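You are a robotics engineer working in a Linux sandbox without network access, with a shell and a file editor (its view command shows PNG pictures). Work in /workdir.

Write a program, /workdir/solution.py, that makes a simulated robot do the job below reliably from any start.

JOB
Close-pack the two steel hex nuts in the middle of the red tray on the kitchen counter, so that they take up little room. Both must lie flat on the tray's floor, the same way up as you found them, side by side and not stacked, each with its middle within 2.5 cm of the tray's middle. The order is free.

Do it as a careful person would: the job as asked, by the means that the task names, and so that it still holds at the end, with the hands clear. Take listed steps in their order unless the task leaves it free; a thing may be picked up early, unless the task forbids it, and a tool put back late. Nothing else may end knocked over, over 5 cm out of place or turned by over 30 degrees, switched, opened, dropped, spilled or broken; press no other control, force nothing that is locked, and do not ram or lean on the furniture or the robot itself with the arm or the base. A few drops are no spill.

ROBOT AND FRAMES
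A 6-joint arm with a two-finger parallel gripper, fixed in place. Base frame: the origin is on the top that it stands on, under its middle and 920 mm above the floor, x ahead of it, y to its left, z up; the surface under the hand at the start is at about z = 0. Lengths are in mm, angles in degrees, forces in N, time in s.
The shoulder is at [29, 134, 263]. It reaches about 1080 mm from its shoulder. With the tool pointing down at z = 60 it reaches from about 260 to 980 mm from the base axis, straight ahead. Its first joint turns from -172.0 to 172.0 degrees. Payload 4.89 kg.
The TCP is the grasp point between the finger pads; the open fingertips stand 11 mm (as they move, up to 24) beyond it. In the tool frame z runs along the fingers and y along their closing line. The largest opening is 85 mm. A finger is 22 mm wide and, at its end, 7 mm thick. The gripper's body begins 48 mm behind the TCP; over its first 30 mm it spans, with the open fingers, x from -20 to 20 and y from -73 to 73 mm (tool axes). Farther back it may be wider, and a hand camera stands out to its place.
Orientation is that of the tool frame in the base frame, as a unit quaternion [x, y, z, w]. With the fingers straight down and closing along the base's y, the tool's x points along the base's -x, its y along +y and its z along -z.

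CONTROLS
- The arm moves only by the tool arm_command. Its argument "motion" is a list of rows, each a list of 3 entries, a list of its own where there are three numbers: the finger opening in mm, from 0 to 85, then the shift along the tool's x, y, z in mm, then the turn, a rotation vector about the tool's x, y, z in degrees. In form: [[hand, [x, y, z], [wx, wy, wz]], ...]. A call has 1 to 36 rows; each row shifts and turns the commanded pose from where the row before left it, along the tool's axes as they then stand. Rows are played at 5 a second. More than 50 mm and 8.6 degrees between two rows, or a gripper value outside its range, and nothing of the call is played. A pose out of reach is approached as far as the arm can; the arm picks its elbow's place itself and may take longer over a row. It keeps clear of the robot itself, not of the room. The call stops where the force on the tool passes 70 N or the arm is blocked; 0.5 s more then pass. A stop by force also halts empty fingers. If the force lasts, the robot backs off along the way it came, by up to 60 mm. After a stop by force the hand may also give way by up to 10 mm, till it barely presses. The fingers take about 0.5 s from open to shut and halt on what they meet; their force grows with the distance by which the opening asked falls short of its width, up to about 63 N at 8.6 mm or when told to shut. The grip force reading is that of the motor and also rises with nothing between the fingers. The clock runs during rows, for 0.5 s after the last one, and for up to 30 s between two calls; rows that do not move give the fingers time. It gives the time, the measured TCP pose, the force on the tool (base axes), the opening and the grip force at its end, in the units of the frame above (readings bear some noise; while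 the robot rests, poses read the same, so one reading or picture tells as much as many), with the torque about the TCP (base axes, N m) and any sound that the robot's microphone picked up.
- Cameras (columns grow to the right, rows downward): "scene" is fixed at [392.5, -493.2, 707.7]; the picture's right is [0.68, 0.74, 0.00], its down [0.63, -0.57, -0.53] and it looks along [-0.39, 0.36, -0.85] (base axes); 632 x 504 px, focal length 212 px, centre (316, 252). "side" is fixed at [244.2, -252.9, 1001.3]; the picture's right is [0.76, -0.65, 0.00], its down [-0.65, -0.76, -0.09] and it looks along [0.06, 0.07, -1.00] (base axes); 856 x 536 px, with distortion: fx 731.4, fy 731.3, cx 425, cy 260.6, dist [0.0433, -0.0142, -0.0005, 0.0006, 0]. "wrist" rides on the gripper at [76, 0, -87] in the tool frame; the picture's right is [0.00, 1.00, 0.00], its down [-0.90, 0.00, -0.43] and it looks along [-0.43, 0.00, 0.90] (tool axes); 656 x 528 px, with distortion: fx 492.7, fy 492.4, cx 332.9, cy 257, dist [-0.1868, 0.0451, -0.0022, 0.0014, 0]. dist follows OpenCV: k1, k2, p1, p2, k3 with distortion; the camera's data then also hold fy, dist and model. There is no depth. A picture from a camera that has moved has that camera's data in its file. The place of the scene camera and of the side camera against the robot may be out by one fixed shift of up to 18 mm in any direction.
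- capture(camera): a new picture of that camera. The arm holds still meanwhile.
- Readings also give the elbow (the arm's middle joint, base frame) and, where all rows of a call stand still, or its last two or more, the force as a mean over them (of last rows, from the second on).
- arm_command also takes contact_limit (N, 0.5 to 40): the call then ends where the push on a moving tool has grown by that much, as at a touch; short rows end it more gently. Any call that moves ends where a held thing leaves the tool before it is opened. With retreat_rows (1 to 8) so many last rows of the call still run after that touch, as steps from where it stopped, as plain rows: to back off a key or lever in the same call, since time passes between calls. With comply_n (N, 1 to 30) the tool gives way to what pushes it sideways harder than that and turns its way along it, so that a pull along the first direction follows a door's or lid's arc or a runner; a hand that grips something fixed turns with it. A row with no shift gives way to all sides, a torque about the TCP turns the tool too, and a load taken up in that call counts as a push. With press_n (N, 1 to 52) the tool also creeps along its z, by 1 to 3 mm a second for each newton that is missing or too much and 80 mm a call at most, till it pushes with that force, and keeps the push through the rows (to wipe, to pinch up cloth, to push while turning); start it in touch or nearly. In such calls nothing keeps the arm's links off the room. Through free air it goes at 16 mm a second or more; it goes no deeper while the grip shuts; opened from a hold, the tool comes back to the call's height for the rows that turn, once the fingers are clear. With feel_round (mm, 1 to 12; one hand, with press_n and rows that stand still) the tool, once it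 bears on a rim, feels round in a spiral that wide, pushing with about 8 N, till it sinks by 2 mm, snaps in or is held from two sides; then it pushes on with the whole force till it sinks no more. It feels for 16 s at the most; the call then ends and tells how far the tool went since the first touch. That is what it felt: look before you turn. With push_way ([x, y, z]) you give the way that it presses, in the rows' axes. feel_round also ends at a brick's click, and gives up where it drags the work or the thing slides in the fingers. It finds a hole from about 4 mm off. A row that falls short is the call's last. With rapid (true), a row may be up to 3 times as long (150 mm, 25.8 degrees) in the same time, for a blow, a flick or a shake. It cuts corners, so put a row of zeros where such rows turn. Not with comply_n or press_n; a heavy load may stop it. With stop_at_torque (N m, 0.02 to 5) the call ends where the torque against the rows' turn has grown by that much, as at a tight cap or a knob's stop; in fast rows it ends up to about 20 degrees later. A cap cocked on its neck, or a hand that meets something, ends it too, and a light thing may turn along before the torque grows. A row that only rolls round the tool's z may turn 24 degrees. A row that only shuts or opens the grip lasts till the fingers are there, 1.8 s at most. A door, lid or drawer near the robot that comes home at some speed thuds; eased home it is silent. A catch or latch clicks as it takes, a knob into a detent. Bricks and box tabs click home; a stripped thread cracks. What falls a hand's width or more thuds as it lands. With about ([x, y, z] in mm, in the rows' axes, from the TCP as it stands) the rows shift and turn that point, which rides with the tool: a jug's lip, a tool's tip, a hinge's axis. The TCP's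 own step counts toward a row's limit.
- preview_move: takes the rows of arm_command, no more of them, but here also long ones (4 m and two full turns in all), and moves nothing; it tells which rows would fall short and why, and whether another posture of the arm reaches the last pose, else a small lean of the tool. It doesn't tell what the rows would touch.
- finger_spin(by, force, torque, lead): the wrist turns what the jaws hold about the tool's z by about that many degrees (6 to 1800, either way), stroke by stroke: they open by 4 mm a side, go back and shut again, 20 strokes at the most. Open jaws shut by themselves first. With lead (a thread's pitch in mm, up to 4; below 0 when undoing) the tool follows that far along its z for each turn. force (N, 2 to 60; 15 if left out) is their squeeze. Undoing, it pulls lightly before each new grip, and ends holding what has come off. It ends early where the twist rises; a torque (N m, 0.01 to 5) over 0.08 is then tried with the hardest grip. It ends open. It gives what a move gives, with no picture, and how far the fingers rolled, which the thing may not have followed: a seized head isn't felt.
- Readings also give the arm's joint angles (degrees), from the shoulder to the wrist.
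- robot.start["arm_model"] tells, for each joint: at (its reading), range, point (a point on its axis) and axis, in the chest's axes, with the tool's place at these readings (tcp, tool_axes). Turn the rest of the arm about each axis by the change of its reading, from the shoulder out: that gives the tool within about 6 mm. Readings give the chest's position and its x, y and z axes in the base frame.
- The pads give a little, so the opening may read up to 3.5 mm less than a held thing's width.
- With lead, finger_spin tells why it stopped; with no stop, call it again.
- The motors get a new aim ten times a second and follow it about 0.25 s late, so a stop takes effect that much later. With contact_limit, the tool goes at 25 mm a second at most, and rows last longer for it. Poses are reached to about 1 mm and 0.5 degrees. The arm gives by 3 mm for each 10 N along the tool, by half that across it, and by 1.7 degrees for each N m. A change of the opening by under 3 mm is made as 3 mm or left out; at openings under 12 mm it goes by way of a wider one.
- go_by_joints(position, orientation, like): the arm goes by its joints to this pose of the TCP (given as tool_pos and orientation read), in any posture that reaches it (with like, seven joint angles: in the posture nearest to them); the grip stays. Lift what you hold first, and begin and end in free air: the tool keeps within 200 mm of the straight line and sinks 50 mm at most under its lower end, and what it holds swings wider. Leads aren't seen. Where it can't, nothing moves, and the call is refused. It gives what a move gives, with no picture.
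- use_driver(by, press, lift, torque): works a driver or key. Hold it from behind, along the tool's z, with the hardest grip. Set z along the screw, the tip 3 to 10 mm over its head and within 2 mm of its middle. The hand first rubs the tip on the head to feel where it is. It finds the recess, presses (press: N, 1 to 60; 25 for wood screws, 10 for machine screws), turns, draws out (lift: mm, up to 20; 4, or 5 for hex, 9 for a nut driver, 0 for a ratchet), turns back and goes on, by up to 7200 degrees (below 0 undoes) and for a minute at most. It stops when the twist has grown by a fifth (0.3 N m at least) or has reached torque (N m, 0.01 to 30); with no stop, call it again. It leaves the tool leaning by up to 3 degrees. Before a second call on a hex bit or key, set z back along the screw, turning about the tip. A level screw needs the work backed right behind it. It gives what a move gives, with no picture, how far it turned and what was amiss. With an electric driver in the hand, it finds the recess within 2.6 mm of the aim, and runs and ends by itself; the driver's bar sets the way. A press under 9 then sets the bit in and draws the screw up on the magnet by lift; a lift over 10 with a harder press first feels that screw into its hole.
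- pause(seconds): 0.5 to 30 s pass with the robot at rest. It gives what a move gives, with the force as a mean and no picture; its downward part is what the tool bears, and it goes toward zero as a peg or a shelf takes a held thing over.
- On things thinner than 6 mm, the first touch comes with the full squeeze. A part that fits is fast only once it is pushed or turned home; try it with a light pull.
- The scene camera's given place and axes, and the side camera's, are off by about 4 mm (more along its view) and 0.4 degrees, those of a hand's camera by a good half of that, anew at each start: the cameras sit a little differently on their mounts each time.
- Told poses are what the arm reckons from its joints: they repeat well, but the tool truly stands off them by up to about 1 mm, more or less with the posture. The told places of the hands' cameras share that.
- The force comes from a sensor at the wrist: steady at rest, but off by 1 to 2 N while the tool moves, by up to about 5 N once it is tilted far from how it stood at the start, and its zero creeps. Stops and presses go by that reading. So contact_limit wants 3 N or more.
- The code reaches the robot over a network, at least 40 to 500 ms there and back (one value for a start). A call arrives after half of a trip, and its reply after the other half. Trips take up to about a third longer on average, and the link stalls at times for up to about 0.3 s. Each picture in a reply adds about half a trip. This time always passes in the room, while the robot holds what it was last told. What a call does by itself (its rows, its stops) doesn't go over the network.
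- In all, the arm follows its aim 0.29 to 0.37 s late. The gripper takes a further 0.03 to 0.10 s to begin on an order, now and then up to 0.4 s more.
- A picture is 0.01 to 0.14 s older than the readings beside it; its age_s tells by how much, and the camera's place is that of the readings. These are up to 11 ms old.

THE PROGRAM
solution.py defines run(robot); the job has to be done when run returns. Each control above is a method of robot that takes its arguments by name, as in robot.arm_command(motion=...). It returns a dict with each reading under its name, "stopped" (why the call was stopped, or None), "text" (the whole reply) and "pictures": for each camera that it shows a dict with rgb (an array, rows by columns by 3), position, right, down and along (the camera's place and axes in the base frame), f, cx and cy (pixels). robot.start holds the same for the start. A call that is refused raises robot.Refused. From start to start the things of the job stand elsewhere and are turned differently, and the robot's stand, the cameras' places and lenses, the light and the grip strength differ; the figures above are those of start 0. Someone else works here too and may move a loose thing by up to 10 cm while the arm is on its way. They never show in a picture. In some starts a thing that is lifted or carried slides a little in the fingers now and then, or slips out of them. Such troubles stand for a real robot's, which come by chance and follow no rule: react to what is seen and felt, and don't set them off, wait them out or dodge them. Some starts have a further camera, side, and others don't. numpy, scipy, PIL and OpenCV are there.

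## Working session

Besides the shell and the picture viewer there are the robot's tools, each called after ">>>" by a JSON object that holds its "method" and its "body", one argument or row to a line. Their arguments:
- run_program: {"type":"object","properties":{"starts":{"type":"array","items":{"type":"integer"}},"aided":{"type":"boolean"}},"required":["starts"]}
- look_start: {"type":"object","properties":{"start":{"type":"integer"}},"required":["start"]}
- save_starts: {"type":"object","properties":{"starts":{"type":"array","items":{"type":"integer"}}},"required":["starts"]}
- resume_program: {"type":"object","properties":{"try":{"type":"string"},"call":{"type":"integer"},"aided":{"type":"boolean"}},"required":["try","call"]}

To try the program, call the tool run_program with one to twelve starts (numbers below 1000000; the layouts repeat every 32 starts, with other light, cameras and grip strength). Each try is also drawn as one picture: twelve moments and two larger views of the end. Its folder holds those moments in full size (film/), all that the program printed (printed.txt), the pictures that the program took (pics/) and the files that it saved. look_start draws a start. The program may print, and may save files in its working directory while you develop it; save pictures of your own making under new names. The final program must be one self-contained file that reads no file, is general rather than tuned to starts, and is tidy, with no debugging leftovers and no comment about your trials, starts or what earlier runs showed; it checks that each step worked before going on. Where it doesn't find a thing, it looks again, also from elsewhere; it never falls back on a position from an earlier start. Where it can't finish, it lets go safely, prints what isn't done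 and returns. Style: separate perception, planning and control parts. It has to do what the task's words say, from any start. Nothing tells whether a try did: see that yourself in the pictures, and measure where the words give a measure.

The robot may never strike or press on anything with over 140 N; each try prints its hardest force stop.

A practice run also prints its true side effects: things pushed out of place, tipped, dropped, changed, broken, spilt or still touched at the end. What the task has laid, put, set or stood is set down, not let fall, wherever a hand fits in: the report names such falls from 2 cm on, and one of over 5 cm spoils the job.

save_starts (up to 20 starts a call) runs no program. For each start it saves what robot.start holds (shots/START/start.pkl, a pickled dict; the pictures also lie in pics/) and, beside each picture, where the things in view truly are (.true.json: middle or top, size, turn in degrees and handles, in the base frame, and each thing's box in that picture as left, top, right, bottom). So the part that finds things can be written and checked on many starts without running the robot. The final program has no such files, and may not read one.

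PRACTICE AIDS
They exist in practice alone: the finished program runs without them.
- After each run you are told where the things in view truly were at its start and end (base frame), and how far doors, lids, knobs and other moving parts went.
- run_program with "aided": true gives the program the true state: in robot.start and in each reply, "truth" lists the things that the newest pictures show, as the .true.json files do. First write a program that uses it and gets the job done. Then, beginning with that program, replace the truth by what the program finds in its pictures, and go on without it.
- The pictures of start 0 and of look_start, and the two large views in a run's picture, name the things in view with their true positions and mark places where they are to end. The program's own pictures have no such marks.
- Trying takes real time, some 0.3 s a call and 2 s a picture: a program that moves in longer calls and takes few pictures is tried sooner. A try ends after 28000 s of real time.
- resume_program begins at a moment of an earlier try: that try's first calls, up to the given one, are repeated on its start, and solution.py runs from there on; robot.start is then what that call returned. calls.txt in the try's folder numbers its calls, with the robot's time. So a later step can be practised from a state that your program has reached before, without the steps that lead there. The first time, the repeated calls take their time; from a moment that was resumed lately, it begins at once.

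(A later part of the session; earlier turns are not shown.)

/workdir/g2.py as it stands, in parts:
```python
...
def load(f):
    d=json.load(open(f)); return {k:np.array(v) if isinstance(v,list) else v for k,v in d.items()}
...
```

View /workdir/m1.png

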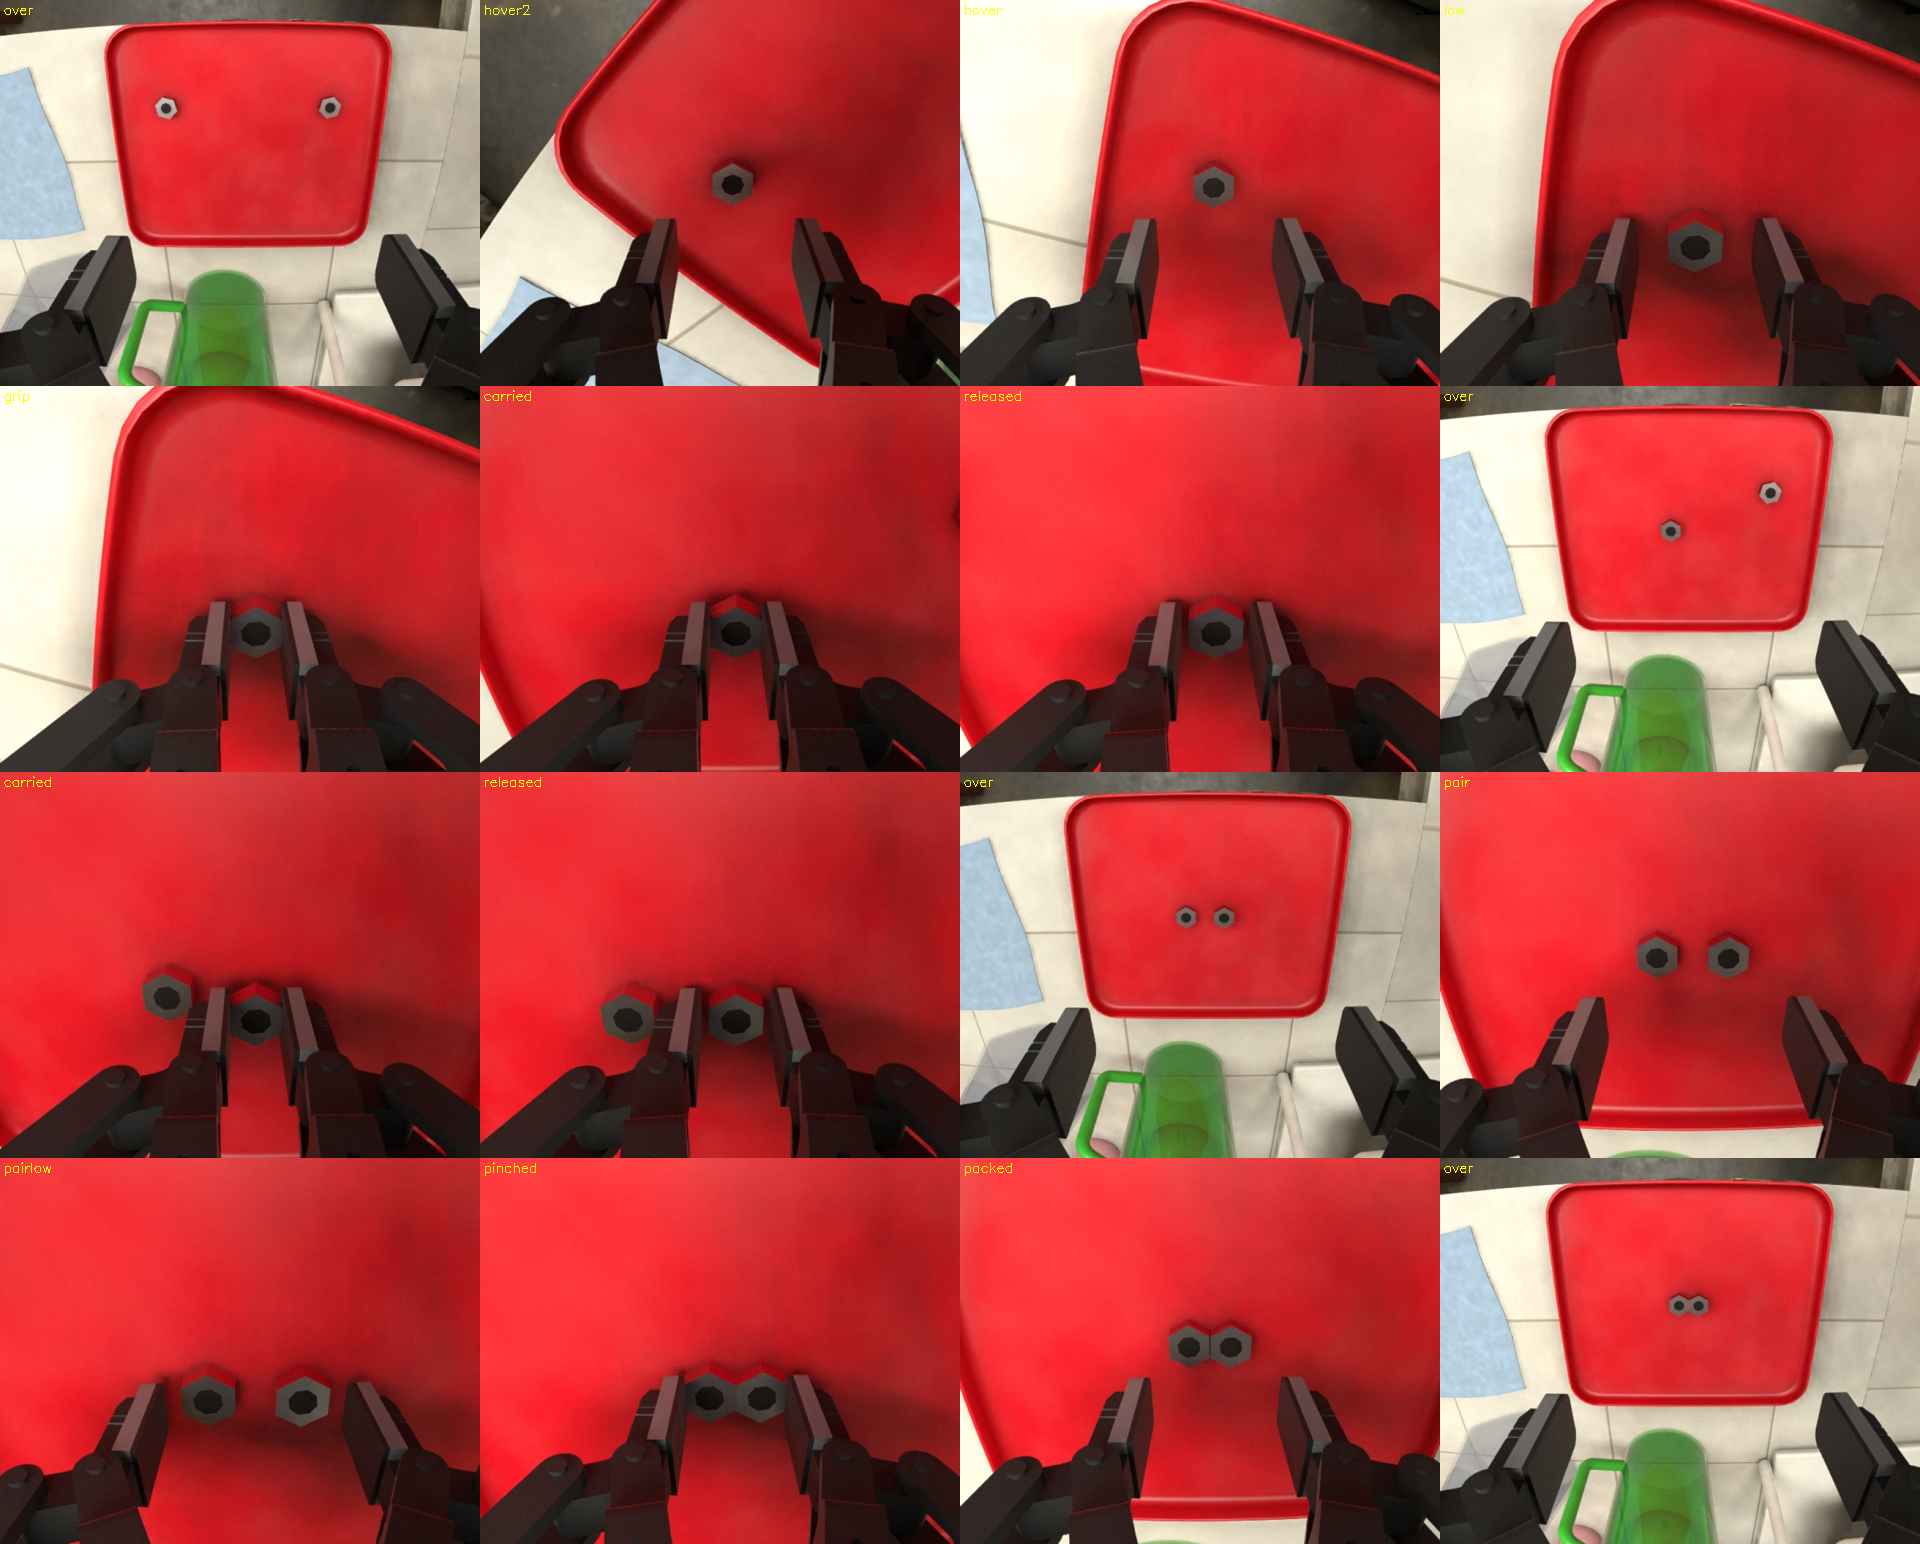

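```bash
cd /workdir; mkdir -p src; cat > src/a_head.py <<'EOF'
"""Close-pack the two hex nuts in the middle of the red tray.

Each nut is set down beside the tray's middle with a flat facing the other, then the
fingers slide the two together. Every step begins and ends with a look at the tray.
Lengths are in mm and angles in degrees, in the base frame.
"""
from dataclasses import dataclass

import cv2
import numpy as np
from scipy import ndimage, optimize
from scipy.spatial.transform import Rotation

NUT_FLATS = 19.0
NUT_CORNERS = 22.0
NUT_HEIGHT = 9.0
NUT_BORE = 11.0
TRAY_SIDES = (240.0, 270.0)
TRAY_RIM = 18.0
TRAY_WALL = 14.0
TRAY_FLOOR = 4.0


def unit(angle):
    return np.array([np.cos(np.radians(angle)), np.sin(np.radians(angle))])


def plane_axes(angle):
    """Rows: the direction of the angle, and the direction to its left."""
    return np.array([unit(angle), unit(angle + 90)])


def wrap(angle, period):
    return (angle + period / 2) % period - period / 2


def distance(a, b):
    return float(np.linalg.norm(np.subtract(a, b)))


EOF
cat > src/b_perception.py <<'EOF'
# ---------------------------------------------------------------- perception

@dataclass
class Tray:
    centre: np.ndarray
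    yaw: float
    sides: np.ndarray
    misfit: float

    def depth(self, points):
        """How far the points lie inside the outer edge (below zero: outside)."""
        local = (np.asarray(points) - self.centre) @ plane_axes(self.yaw).T
        return np.min(self.sides / 2 - np.abs(local), axis=-1)


@dataclass
class Nut:
    centre: np.ndarray
    yaw: float  # direction in which one of its flats faces
    score: float


class TopView:
    """A picture redrawn to scale on a level plane; rows run along y, columns along x."""

    def __init__(self, picture, centre, half, height, step):
        self.step = step
        self.origin = np.asarray(centre, float) - half
        ticks = np.arange(0, 2 * half + step / 2, step)
        x, y = np.meshgrid(self.origin[0] + ticks, self.origin[1] + ticks)
        u, v, ahead = project(picture, np.dstack([x, y, np.full_like(x, height)]))
        rgb = np.asarray(picture["rgb"], np.float32)
        self.seen = ahead & (u >= 0) & (v >= 0) & (u <= rgb.shape[1] - 1) & (v <= rgb.shape[0] - 1)
        self.rgb = cv2.remap(rgb, u.astype(np.float32), v.astype(np.float32), cv2.INTER_LINEAR,
                             borderMode=cv2.BORDER_REPLICATE)

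    def place(self, pixels):
        return self.origin + np.asarray(pixels, float) * self.step

    def sample(self, image, points):
        pixels = (np.asarray(points) - self.origin) / self.step
        return ndimage.map_coordinates(image, [pixels[..., 1], pixels[..., 0]], order=1, mode="nearest")

    def blurred(self, sigma):
        return cv2.GaussianBlur(self.rgb, (0, 0), sigma / self.step)


def project(picture, points):
    """Pixel columns and rows of the points, and whether they lie ahead of the lens."""
    axes = np.array([picture["right"], picture["down"], picture["along"]], float)
    local = (points - np.asarray(picture["position"], float)) @ axes.T
    depth = np.maximum(local[..., 2], 1.0)
    x, y = local[..., 0] / depth, local[..., 1] / depth
    r2 = x * x + y * y
    widest = 1.4 * np.hypot(*np.shape(picture["rgb"])[:2]) / 2 / picture["f"]
    ahead = (local[..., 2] > 1.0) & (r2 < widest ** 2)
    x, y, r2 = x * ahead, y * ahead, r2 * ahead
    k1, k2, p1, p2, k3 = (list(picture.get("dist", ())) + [0.0] * 5)[:5]
    radial = 1 + r2 * (k1 + r2 * (k2 + r2 * k3))
    u = picture["f"] * (x * radial + 2 * p1 * x * y + p2 * (r2 + 2 * x * x)) + picture["cx"]
    v = picture.get("fy", picture["f"]) * (y * radial + p1 * (r2 + 2 * y * y) + 2 * p2 * x * y) + picture["cy"]
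    return u, v, ahead


def redness(rgb):
    """About 0 for grey and up to 1 for pure red, whatever the brightness."""
    red, green, blue = np.moveaxis(rgb, -1, 0)
    return (red - np.maximum(green, blue)) / (red + 25.0)


def fit_tray(view, outline):
    """The rectangle whose sides follow most of the outline."""
    points = view.place(outline)
    (column, row), sides, yaw = cv2.minAreaRect(outline.astype(np.float32))
    centre, sides = view.place([column, row]), np.array(sides) * view.step
    for _ in range(4):
        local = (points - centre) @ plane_axes(yaw).T
        edges, leans = np.zeros((2, 2)), []
        for axis in (0, 1):
            for end, sign in enumerate((-1, 1)):
                along, across = local[:, 1 - axis], local[:, axis]
                side = (np.abs(along) < 0.36 * sides[1 - axis]) & (sign * across > 0.15 * sides[axis])
                if side.sum() < 8:
                    return None
                edges[axis, end] = np.median(across[side])
                order = np.argsort(along[side])
                gap = len(order) // 2
                rise, run = (part[side][order][gap:] - part[side][order][:-gap] for part in (across, along))
                leans.extend(np.arctan2(rise, run) * (1 if axis else -1))
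        centre = centre + edges.mean(axis=1) @ plane_axes(yaw)
        sides = edges[:, 1] - edges[:, 0] + view.step
        yaw += np.degrees(np.median(leans))
    misfit = np.abs(np.sort(sides) / TRAY_SIDES - 1).max()
    return Tray(centre, yaw, sides, float(misfit))


def find_trays(picture, centre, half, step):
    """Red patches at counter height that could be the tray, the likeliest first."""
    view = TopView(picture, centre, half, TRAY_RIM, step)
    red = ((redness(view.blurred(step)) > 0.27) & view.seen).astype(np.uint8)
    speck = cv2.getStructuringElement(cv2.MORPH_ELLIPSE, (int(12 / step) * 2 + 1,) * 2)
    red = cv2.morphologyEx(ndimage.binary_fill_holes(red).astype(np.uint8), cv2.MORPH_OPEN, speck)
    trays = []
    for outline in cv2.findContours(red, cv2.RETR_EXTERNAL, cv2.CHAIN_APPROX_NONE)[0]:
        area = cv2.contourArea(outline) * step ** 2
        tray = fit_tray(view, outline[:, 0]) if area > 0.25 * np.prod(TRAY_SIDES) else None
        if tray:
            tray.misfit += max(0.0, abs(area / np.prod(tray.sides) - 1) - 0.1)
            trays.append(tray)
    return sorted(trays, key=lambda tray: tray.misfit)


def fit_nut(picture, guess, height):
    """Centre from the rim of the bore, turn from the straight edges around it."""
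    view = TopView(picture, guess, NUT_CORNERS, height, 0.25)
    rgb = view.blurred(0.4)
    light, red = np.log(rgb.mean(axis=2) + 8), redness(rgb)
    spokes = unit(np.arange(0, 360, 7.5)).T
    bore = NUT_BORE / 2

    def bore_steps(centre):
        return (view.sample(light, centre + spokes * (bore + 0.9))
                - view.sample(light, centre + spokes * (bore - 0.9)))

    centre = optimize.minimize(lambda c: -np.tanh(bore_steps(c)).mean(), guess, method="Nelder-Mead",
                               options=dict(initial_simplex=guess + np.array([[0, 0], [1, 0], [0, 1]]),
                                            xatol=0.03, fatol=1e-4)).x
    rows, columns = np.indices(light.shape)
    radius = np.linalg.norm(view.place(np.dstack([columns, rows])) - centre, axis=2)
    band = (radius > NUT_FLATS / 2 - 1.5) & (radius < NUT_CORNERS / 2 + 0.7)
    if not view.seen[band].all():
        return None
    slopes = np.concatenate([(np.gradient(image, axis=1) + 1j * np.gradient(image, axis=0))[band]
                             for image in (red, 0.4 * light)])
    power = np.abs(slopes) ** 2
    sixfold = np.sum(power * np.exp(6j * np.angle(slopes))) / (power.sum() + 1e-9)
    contrast = np.percentile(bore_steps(centre), 25)
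    if contrast < 0.12 or abs(sixfold) < 0.25:
        return None
    return Nut(centre, float(np.degrees(np.angle(sixfold)) / 6), float(min(contrast, 0.6) * abs(sixfold)))


def find_nuts(picture, centre, half, height):
    """Nuts that lie flat with their tops at this height, the clearest first."""
    view = TopView(picture, centre, half, height, 0.75)
    rgb = view.blurred(0.9)
    light, red = np.log(rgb.mean(axis=2) + 8), redness(rgb)
    face = (NUT_BORE + NUT_FLATS) / 4
    shifts = np.round(unit(np.arange(0, 360, 30)).T * face / view.step).astype(int)
    ring_light = np.sort([np.roll(light, shift, axis=(0, 1)) for shift in shifts], axis=0)[2]
    ring_red = np.sort([np.roll(red, shift, axis=(0, 1)) for shift in shifts], axis=0)[-3]
    hole = ring_light - cv2.GaussianBlur(light, (0, 0), 1.8 / view.step)
    hole[~view.seen | (ring_red > 0.3)] = 0
    peaks = np.argwhere((hole > 0.15) & (hole == ndimage.maximum_filter(hole, int(NUT_BORE / view.step))))
    peaks = sorted(peaks, key=lambda peak: -hole[tuple(peak)])[:16]
    fits = [fit_nut(picture, view.place(peak[::-1]), height) for peak in peaks]
    nuts = []
    for nut in sorted(filter(None, fits), key=lambda nut: -nut.score):
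        if all(distance(nut.centre, other.centre) > NUT_BORE for other in nuts):
            nuts.append(nut)
    return nuts


EOF
cat src/a_head.py src/b_perception.py > per.py
cat > t1.py <<'EOF'
import pickle,glob,json,numpy as np,time,os,collections
from per import *
models=collections.Counter()
errs={'scene':[],'side':[]}
for d in sorted(glob.glob('shots/*'),key=lambda s:int(s.split('/')[1])):
    S=pickle.load(open(d+'/start.pkl','rb'))
    T=[t for t in json.load(open(d+'/pics/000_scene.true.json'))['things'] if t['name']=='glass tray'][0]
    c=np.array(T.get('top',T.get('centre')))[:2]
    out=[]
    for cam,p in S['pictures'].items():
        models[(cam,p.get('model'),len(p.get('dist',[])))]+=1
        if cam=='wrist': continue
        tr=find_trays(p,(0,0),1000,4)
        if not tr: out.append(cam+' none'); continue
        e=distance(tr[0].centre,c); errs[cam].append(e)
        out.append(f"{cam} e={e:.0f} m={[round(t.misfit,2) for t in tr]}")
    print(d[6:],*out,sep=' | ')
print(models)
EOF
python3 t1.py
```

```text
0 | scene e=13 m=[0.02, np.float64(0.16), np.float64(0.73)] | side e=12 m=[0.02]
1 | scene e=9 m=[0.03] | side e=10 m=[0.02]
2 | scene e=13 m=[0.02, 0.35, np.float64(0.56)] | side e=9 m=[0.03, np.float64(0.75)]
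3 | scene e=21 m=[0.1, 0.26] | side e=15 m=[0.03]
4 | scene e=6 m=[0.05, np.float64(0.39), np.float64(0.47)] | side e=31 m=[0.08, np.float64(0.5)]
5 | scene e=16 m=[0.03, 0.32] | side e=4 m=[0.03]
6 | scene e=6 m=[0.03, 0.52] | side e=2 m=[np.float64(0.06)]
7 | scene e=5 m=[0.03, np.float64(0.36), np.float64(0.46)] | side e=12 m=[0.02]
8 | scene e=6 m=[0.04, np.float64(0.36), np.float64(0.49)] | side e=9 m=[0.03]
9 | scene e=10 m=[0.03, np.float64(0.22)] | side e=4 m=[0.03]
10 | scene e=11 m=[0.04, 0.48] | side e=9 m=[0.03]
11 | scene e=17 m=[0.03, np.float64(0.33), 0.5] | side e=9 m=[0.02]
12 | scene e=9 m=[0.03, np.float64(0.71)] | side e=10 m=[0.03, np.float64(0.72)]
13 | scene e=14 m=[0.02, np.float64(1.05)] | side e=13 m=[0.03]
14 | scene e=10 m=[0.05, 0.41] | side e=8 m=[0.02]
15 | scene e=9 m=[0.05, 0.46] | side e=33 m=[0.12]
16 | scene e=8 m=[0.04, np.float64(0.37), 0.45] | side e=10 m=[0.03]
17 | scene e=8 m=[0.05, np.float64(0.24), 0.5] | side e=13 m=[0.02]
18 | scene e=13 m=[0.03, np.float64(0.24)] | side e=6 m=[0.03]
19 | scene e=13 m=[0.05, np.float64(0.93)] | side e=15 m=[0.03]
20 | scene e=9 m=[0.05, np.float64(0.17), np.float64(0.24)] | side e=4 m=[0.02]
21 | scene e=4 m=[0.05, np.float64(0.59)] | side e=8 m=[0.02]
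22 | scene e=12 m=[0.04, np.float64(0.24), np.float64(0.56)] | side e=8 m=[0.03]
23 | scene e=4 m=[0.02, 0.55] | side e=14 m=[0.03]
24 | scene e=17 m=[0.07, np.float64(0.44)] | side e=16 m=[np.float64(0.07)]
25 | scene e=11 m=[0.05, np.float64(0.24), 0.37] | side e=15 m=[0.03]
26 | scene e=6 m=[0.05, np.float64(0.25)] | side e=8 m=[0.02, 0.51]
27 | scene e=3 m=[0.04, 0.43, 0.57] | side e=8 m=[np.float64(0.08)]
28 | scene e=4 m=[0.03, np.float64(0.24), 0.3] | side e=4 m=[0.02]
29 | scene e=14 m=[0.03, 0.36, np.float64(0.62)] | side e=12 m=[0.03, 0.67]
30 | scene e=14 m=[0.05, np.float64(0.49)] | side e=10 m=[0.03]
31 | scene e=10 m=[0.03, 0.53, np.float64(0.86)] | side e=12 m=[0.03, np.float64(0.74)]
32 | scene e=6 m=[0.03, np.float64(0.18), np.float64(0.4)] | side e=16 m=[0.02, np.float64(0.73)]
33 | scene e=14 m=[0.03, np.float64(0.81)] | side e=51 m=[0.3]
34 | scene e=4 m=[0.05, 0.47, 0.54] | side e=13 m=[0.03]
35 | scene e=11 m=[0.02, np.float64(0.63)] | side e=4 m=[0.03, np.float64(0.75)]
36 | scene e=4 m=[0.05, np.float64(0.6)] | side e=5 m=[0.03, np.float64(0.8)]
37 | scene e=6 m=[0.02, 0.51] | side e=4 m=[0.03, np.float64(0.79)]
38 | scene e=9 m=[0.02, np.float64(0.5)] | side e=12 m=[0.03]
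39 | scene e=7 m=[0.05] | side e=12 m=[0.03]
64 | scene e=9 m=[0.03, np.float64(0.39), 0.65] | side e=11 m=[0.03, 0.68]
96 | scene e=13 m=[0.03, np.float64(0.99)] | side e=10 m=[0.02]
128 | scene e=11 m=[0.03, np.float64(0.79)] | side e=7 m=[0.03, 0.67]
160 | scene e=17 m=[0.05, np.float64(0.26), 0.47] | side e=12 m=[0.03, np.float64(0.9)]
1000 | scene e=12 m=[0.04, 0.41, np.float64(0.56)] | side e=6 m=[0.02, np.float64(0.76)]
1001 | scene e=8 m=[0.08, np.float64(0.22)] | side e=7 m=[0.03]
1002 | scene e=4 m=[0.05, np.float64(0.56), np.float64(0.63)] | side e=10 m=[0.02, np.float64(0.3)]
1003 | scene e=9 m=[0.02, 0.56, np.float64(0.63)] | side e=10 m=[0.03]
50000 | scene e=16 m=[0.02, 0.54, np.float64(1.0)] | side e=13 m=[0.02, np.float64(0.65)]
50001 | scene e=16 m=[0.03, np.float64(0.41), 0.51] | side e=14 m=[0.03]
50002 | scene e=9 m=[0.05, 0.52] | side e=9 m=[0.02]
50003 | scene e=4 m=[0.03, 0.5] | side e=6 m=[np.float64(0.04)]
123456 | scene e=8 m=[0.02, np.float64(0.82)] | side e=6 m=[0.02]
777777 | scene e=17 m=[0.03, 0.42, 0.61] | side e=8 m=[0.04]
777778 | scene e=12 m=[0.03, np.float64(0.47)] | side e=4 m=[0.02, 0.67]
999999 | scene e=6 m=[0.01, 0.36] | side e=8 m=[0.03]
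Counter({('scene', None, 0): 56, ('wrist', 'radial', 5): 56, ('side', 'radial', 5): 56})
```

```bash
cd /workdir; cat > t2.py <<'EOF'
import pickle,glob,json,numpy as np,time,sys
from per import *
for f in sys.argv[1:]:
  for i,l in enumerate(pickle.load(open(f,'rb'))):
    p=l['pic']; nuts=[t for t in l['truth'] if t['name']=='axle nut']
    s=f"{i} {l['tag']}"
    t0=time.time()
    if l['tag']=='over':
        tr=find_trays(p,np.array(l['pos'][:2])+[45,0],300,1)
        T=[t for t in l['truth'] if t['name']=='glass tray'][0]
        s+=f" TRAY {np.round(tr[0].centre-T['top'][:2] if 'top' in T else tr[0].centre-T['centre'][:2],1)} {tr[0].yaw:.1f} {np.round(tr[0].sides)} {tr[0].misfit:.2f}"
        fn=find_nuts(p,tr[0].centre,230,13)
    else:
        fn=find_nuts(p,l['pos'][:2],100,13 if l['tag']!='carried' else l['pos'][2]-16.4)
    for n in fn:
        t=min(nuts,key=lambda t:distance(t['centre'][:2],n.centre))
        s+=f" | {np.round(n.centre-t['centre'][:2],1)} {wrap(n.yaw-t['yaw'],60):.1f} s{n.score:.2f}"
    print(s)
EOF
python3 t2.py runs/004_start2/log.pkl runs/004_start10/log.pkl
```

```text
0 over TRAY [-4.4  4.2] 90.0 [270. 240.] 0.00 | [-3.4  4.3] -0.1 s0.46 | [-3.9  3.6] 0.2 s0.45
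1 hover2 | [0.3 5.2] -0.1 s0.49
2 hover | [-4.4  3.1] 0.1 s0.50
3 low | [-4.7  3.2] 0.3 s0.51
4 grip | [-4.8  3.5] -0.0 s0.40
5 carried | [-4.1  4.1] 0.2 s0.42
6 released | [-3.8  3.8] 0.3 s0.50
7 over TRAY [-4.9  4.2] 90.0 [270. 239.] 0.00 | [-4.   3.7] 0.2 s0.45 | [-3.9  3.7] 0.2 s0.43
8 hover | [-2.5  4.9] -0.1 s0.50 | [-2.7  5.4] 0.7 s0.33
9 low | [-2.7  4.7] 0.3 s0.51
10 grip | [-2.7  5. ] 0.3 s0.43
11 carried | [-4.2  4.2] 0.1 s0.44
12 released | [-3.4  4.1] 0.5 s0.49 | [-3.7  4.3] 0.4 s0.41
13 over TRAY [-4.6  4.6] 90.0 [270. 239.] 0.00 | [-3.8  4.2] 0.1 s0.44 | [-3.6  4.4] 0.2 s0.43
14 hover | [-3.4  3.7] 0.3 s0.50 | [-3.7  3.7] 0.4 s0.49
15 low | [-3.8  3.7] 0.8 s0.50
16 grip | [-3.6  3.5] 0.5 s0.49 | [-3.9  4. ] 0.4 s0.44
17 carried | [-6.5  4.3] 0.2 s0.37
18 released | [-3.9  4.2] 0.8 s0.50 | [-3.6  3.9] 3.7 s0.19
19 over TRAY [-4.7  4. ] 90.0 [270. 240.] 0.00 | [-3.9  4. ] 0.6 s0.44 | [-3.5  3.9] 0.4 s0.43
20 pair | [-3.1  4.1] 0.2 s0.50 | [-3.4  4.3] 0.2 s0.50
21 pairlow | [-3.4  4. ] 0.2 s0.51 | [-3.8  4.4] 0.3 s0.46
22 pinched | [-3.6  4. ] 0.3 s0.47 | [-3.6  4.2] 0.1 s0.45
23 packed | [-3.6  4.2] -0.1 s0.49 | [-3.8  3.8] 0.4 s0.48
24 over TRAY [-5.   4.5] 0.0 [239. 269.] 0.00 | [-4.5  3.9] 0.5 s0.44 | [-4.3  4.5] -0.0 s0.44
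0 over TRAY [-3.   0.2] 90.0 [274. 244.] 0.02 | [-2.7 -0.8] 0.5 s0.45 | [-2.9  1.3] 0.2 s0.44
1 hover2
2 hover | [1.4 0.5] 0.4 s0.47 | [-11.1 -49.8] -7.0 s0.07
3 over TRAY [-2.5  0. ] 90.0 [274. 244.] 0.02 | [-2.8  1.1] -0.1 s0.47 | [-1.4 -0.7] 0.5 s0.38
4 hover | [-1.   0.1] 0.3 s0.49 | [ 86.8 -26.3] -1.5 s0.06
5 low | [0.2 0.3] 0.5 s0.51
6 grip | [0.2 0.2] 0.1 s0.44
7 carried | [0.4 0.7] 0.6 s0.45
8 released | [-0.3  0.3] -0.2 s0.48
9 over TRAY [-3.3  0.5] 0.0 [244. 275.] 0.02 | [-3.   1.4] 0.2 s0.46 | [-2.8  0.2] -0.1 s0.45
10 hover | [-1.2  0.6] -0.1 s0.49 | [-0.5 -1.9] 0.3 s0.39 | [17.5 27.1] -18.9 s0.05
11 low | [0.2 0.2] -0.1 s0.49
12 grip | [ 0.4 -0.1] 0.5 s0.43
13 carried | [-1.2  0.6] 0.8 s0.44 | [-10.1   3.6] -0.7 s0.22
14 released | [0.  0.6] 0.4 s0.50 | [-0.5 -1.3] -0.6 s0.39
15 over TRAY [-3.  0.] 90.0 [274. 244.] 0.02 | [-2.9 -0.1] -0.3 s0.45 | [-2.5  0.7] 0.0 s0.43
16 pair | [-1.   1.1] 0.2 s0.50 | [-1.4 -0.3] -0.6 s0.49
17 pairlow | [0.3 1.5] 0.2 s0.50 | [-0.1 -0.5] -0.4 s0.50
18 pinched | [-0.  -0.1] -0.3 s0.46 | [0.4 0.8] 0.1 s0.46
19 packed | [-1.3  0.1] -0.1 s0.48 | [-0.8  0.8] -0.2 s0.48
20 over TRAY [-3.   0.2] 90.0 [274. 244.] 0.02 | [-2.4  0. ] 0.3 s0.43 | [-1.9  0.3] 0.1 s0.39
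```

```bash
cd /workdir; python3 -c "
import pickle,json,numpy as np
for s in list(range(40))+[1000,1001,50000,50001]:
    S=pickle.load(open(f'shots/{s}/start.pkl','rb'))
    T=[t for t in json.load(open(f'shots/{s}/pics/000_scene.true.json'))['things'] if t['name']=='glass tray'][0]
    print(s,s%32,np.round(S['tool_pos']).astype(int).tolist(),np.round(S['joint angles']).astype(int).tolist(),T.get('top',T.get('centre'))[:2])
S=pickle.load(open('shots/0/start.pkl','rb'))
print(S['arm_model']); print(S.keys())
"; cat probe2.py | head -60
```

```text
0 0 [127, 56, 354] [13, -41, 0, 129, 56, 113, -1] [430.0, -390.0]
1 1 [465, -74, 292] [-29, -10, 0, 122, 112, 90, -29] [530.0, -340.0]
2 2 [603, -116, 283] [-26, 11, 0, 103, 113, 90, -26] [430.0, -340.0]
3 3 [167, -542, 253] [-93, 12, 0, 106, 118, 90, -93] [480.0, -340.0]
4 4 [495, -298, 249] [-49, 9, 0, 110, 119, 90, -49] [530.0, -340.0]
5 5 [224, -536, 280] [-87, 12, 0, 102, 114, 90, -87] [430.0, -340.0]
6 6 [448, -277, 225] [-52, 4, 0, 120, 124, 90, -52] [480.0, -340.0]
7 7 [572, 89, 244] [-5, 9, 0, 111, 120, 90, -5] [529.0, -340.0]
8 8 [501, -54, 266] [-24, -3, 0, 120, 117, 90, -24] [430.0, -340.0]
9 9 [149, -509, 241] [-95, 8, 0, 112, 121, 90, -95] [480.0, -340.0]
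10 10 [532, -85, 240] [-26, 4, 0, 118, 122, 90, -26] [430.0, -340.0]
11 11 [463, -191, 254] [-43, -2, 0, 122, 119, 90, -43] [480.0, -340.0]
12 12 [555, -121, 271] [-29, 5, 0, 111, 116, 90, -29] [430.0, -340.0]
13 13 [92, -617, 244] [-100, 21, 0, 95, 116, 90, -100] [480.0, -340.0]
14 14 [227, -518, 207] [-86, 15, 0, 110, 125, 90, -86] [430.0, -340.0]
15 15 [463, -344, 231] [-55, 11, 0, 111, 122, 90, -55] [480.0, -340.0]
16 16 [458, -259, 232] [-49, 4, 0, 119, 123, 90, -49] [480.0, -340.0]
17 17 [200, -611, 262] [-89, 21, 0, 92, 114, 90, -90] [480.0, -340.0]
18 18 [194, -457, 218] [-90, 5, 0, 120, 125, 90, -90] [480.0, -340.0]
19 19 [299, -383, 213] [-75, 2, 0, 124, 126, 90, -75] [480.0, -340.0]
20 20 [176, -455, 285] [-92, -1, 0, 115, 114, 90, -92] [480.0, -340.0]
21 21 [327, -517, 293] [-76, 14, 0, 97, 111, 90, -76] [480.0, -340.0]
22 22 [537, -51, 273] [-22, 1, 0, 115, 116, 90, -22] [480.0, -340.0]
23 23 [364, -354, 250] [-66, 1, 0, 119, 120, 90, -66] [480.0, -340.0]
24 24 [529, -371, 282] [-51, 16, 0, 96, 112, 90, -51] [480.0, -340.0]
25 25 [75, -458, 294] [-105, -3, 0, 116, 113, 90, -105] [480.0, -340.0]
26 26 [125, -630, 265] [-96, 22, 0, 91, 113, 90, -96] [480.0, -340.0]
27 27 [343, -318, 276] [-67, -7, 0, 122, 115, 90, -67] [480.0, -340.0]
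28 28 [126, -456, 294] [-99, -3, 0, 116, 113, 90, -99] [480.0, -340.0]
29 29 [433, -106, 238] [-36, -10, 0, 131, 121, 90, -36] [480.0, -340.0]
30 30 [593, -54, 225] [-20, 12, 0, 111, 123, 90, -20] [480.0, -340.0]
31 31 [549, -113, 295] [-28, 3, 0, 110, 113, 90, -28] [480.0, -340.0]
32 0 [128, 56, 353] [13, -41, 0, 129, 56, 113, -1] [430.0, -390.0]
33 1 [537, -325, 242] [-48, 16, 0, 102, 118, 90, -48] [529.0, -340.0]
34 2 [256, -535, 284] [-83, 13, 0, 100, 113, 90, -83] [430.0, -340.0]
35 3 [401, -234, 258] [-53, -8, 0, 126, 118, 90, -53] [480.0, -340.0]
36 4 [577, -81, 247] [-24, 9, 0, 111, 120, 90, -24] [529.0, -340.0]
37 5 [481, -272, 261] [-48, 5, 0, 113, 118, 90, -48] [430.0, -340.0]
38 6 [636, -75, 284] [-21, 14, 0, 98, 112, 90, -21] [480.0, -340.0]
39 7 [294, -506, 236] [-79, 14, 0, 106, 120, 90, -79] [530.0, -340.0]
1000 8 [582, -155, 207] [-31, 15, 0, 110, 125, 90, -31] [430.0, -340.0]
1001 9 [99, -463, 296] [-102, -2, 0, 115, 113, 90, -102] [480.0, -340.0]
50000 16 [508, -106, 212] [-30, 3, 0, 123, 127, 90, -30] [480.0, -340.0]
50001 17 [505, -33, 263] [-22, -3, 0, 121, 118, 90, -22] [480.0, -340.0]
{'at': [13.2, -41.28, 0.0, 129.39, 56.16, 113.05, -0.87], 'range': [[-170.0, 170.0], [-95.0, 112.0], [0.0, 0.0], [2.0, 164.0], [-66.0, 273.0], [-170.0, 170.0], [-175.0, 175.0]], 'point': [[60.0, 0.0, 0.0], [28.5, 134.4, 0.0], [28.5, 134.4, 0.0], [-214.6, -57.2, 319.4], [166.8, 32.2, 332.4], [137.8, 155.9, 332.4], [182.0, 126.0, 201.4]], 'axis': [[0.0, 0.0, 1.0], [-0.2283, 0.9736, 0.0], [0.0, 0.0, 0.0], [-0.2283, 0.9736, 0.0], [0.2283, -0.9736, 0.0], [-0.8261, -0.1937, 0.5292], [-0.3847, -0.4924, -0.7808]], 'slides': [False, False, False, False, False, False, False], 'tcp': [127.3, 56.1, 90.5], 'tool_axes': [[-0.8197, -0.2066, 0.5342], [-0.4243, 0.8455, -0.3241], [-0.3847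, -0.4924, -0.7808]]}
dict_keys(['stopped', 'text', 't', 'tool_pos', 'orientation', 'force', 'wrist_torque', 'gripper_width', 'finger_force', 'joint angles', 'elbow', 'chest position', 'chest axes', 'pictures', 'arm_model'])
import numpy as np
from scipy.spatial.transform import Rotation as Rot
def fk(start,q):
    m=start['arm_model']; R=Rot.identity(); t=np.zeros(3)
    for at,p,a,v in zip(m['at'],m['point'],m['axis'],q):
        r=Rot.from_rotvec(np.radians(v-at)*np.array(a)); p=np.array(p)
        t=t+R.apply(p-r.apply(p)); R=R*r
    return R.apply(m['tcp'])+t+start['chest position'], R*Rot.from_matrix(np.array(m['tool_axes']).T)
class A:
    def __init__(s,robot): s.r=robot; s.last=robot.start
    def to(s,q1,step):
        q0=np.array(s.last['joint angles']); q1=np.array(q1,float)
        n=int(np.ceil(np.abs(q1-q0).max()/step)); P=[fk(s.r.start,q0+(q1-q0)*i/n) for i in range(n+1)]
        rows=[[85,a[1].inv().apply(b[0]-a[0]).tolist(),np.degrees((a[1].inv()*b[1]).as_rotvec()).tolist()] for a,b in zip(P,P[1:])]
        for i in range(0,len(rows),36):
            l=s.last=s.r.arm_command(motion=rows[i:i+36])
            print(l['t'],l['joint angles'],l['tool_pos'],l['stopped'])
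            if l['stopped']: return False
        return True
def run(robot):
    a=A(robot); q=np.array(robot.start['joint angles'])
    f=robot.start['pictures']['scene']['position']
    print(f, fk(robot.start,q)[0], robot.start['tool_pos'])
    mode=MODE
    if mode==1: q[1]=-52; q[3]=140; a.to(q,2)
    if mode==2:
        q[1]=-25; q[3]=65; q[4]=56-49; a.to(q,2)
    for j in np.arange(12,-3,-1.):
        q[0]=j
        if not a.to(q,0.34): break
```

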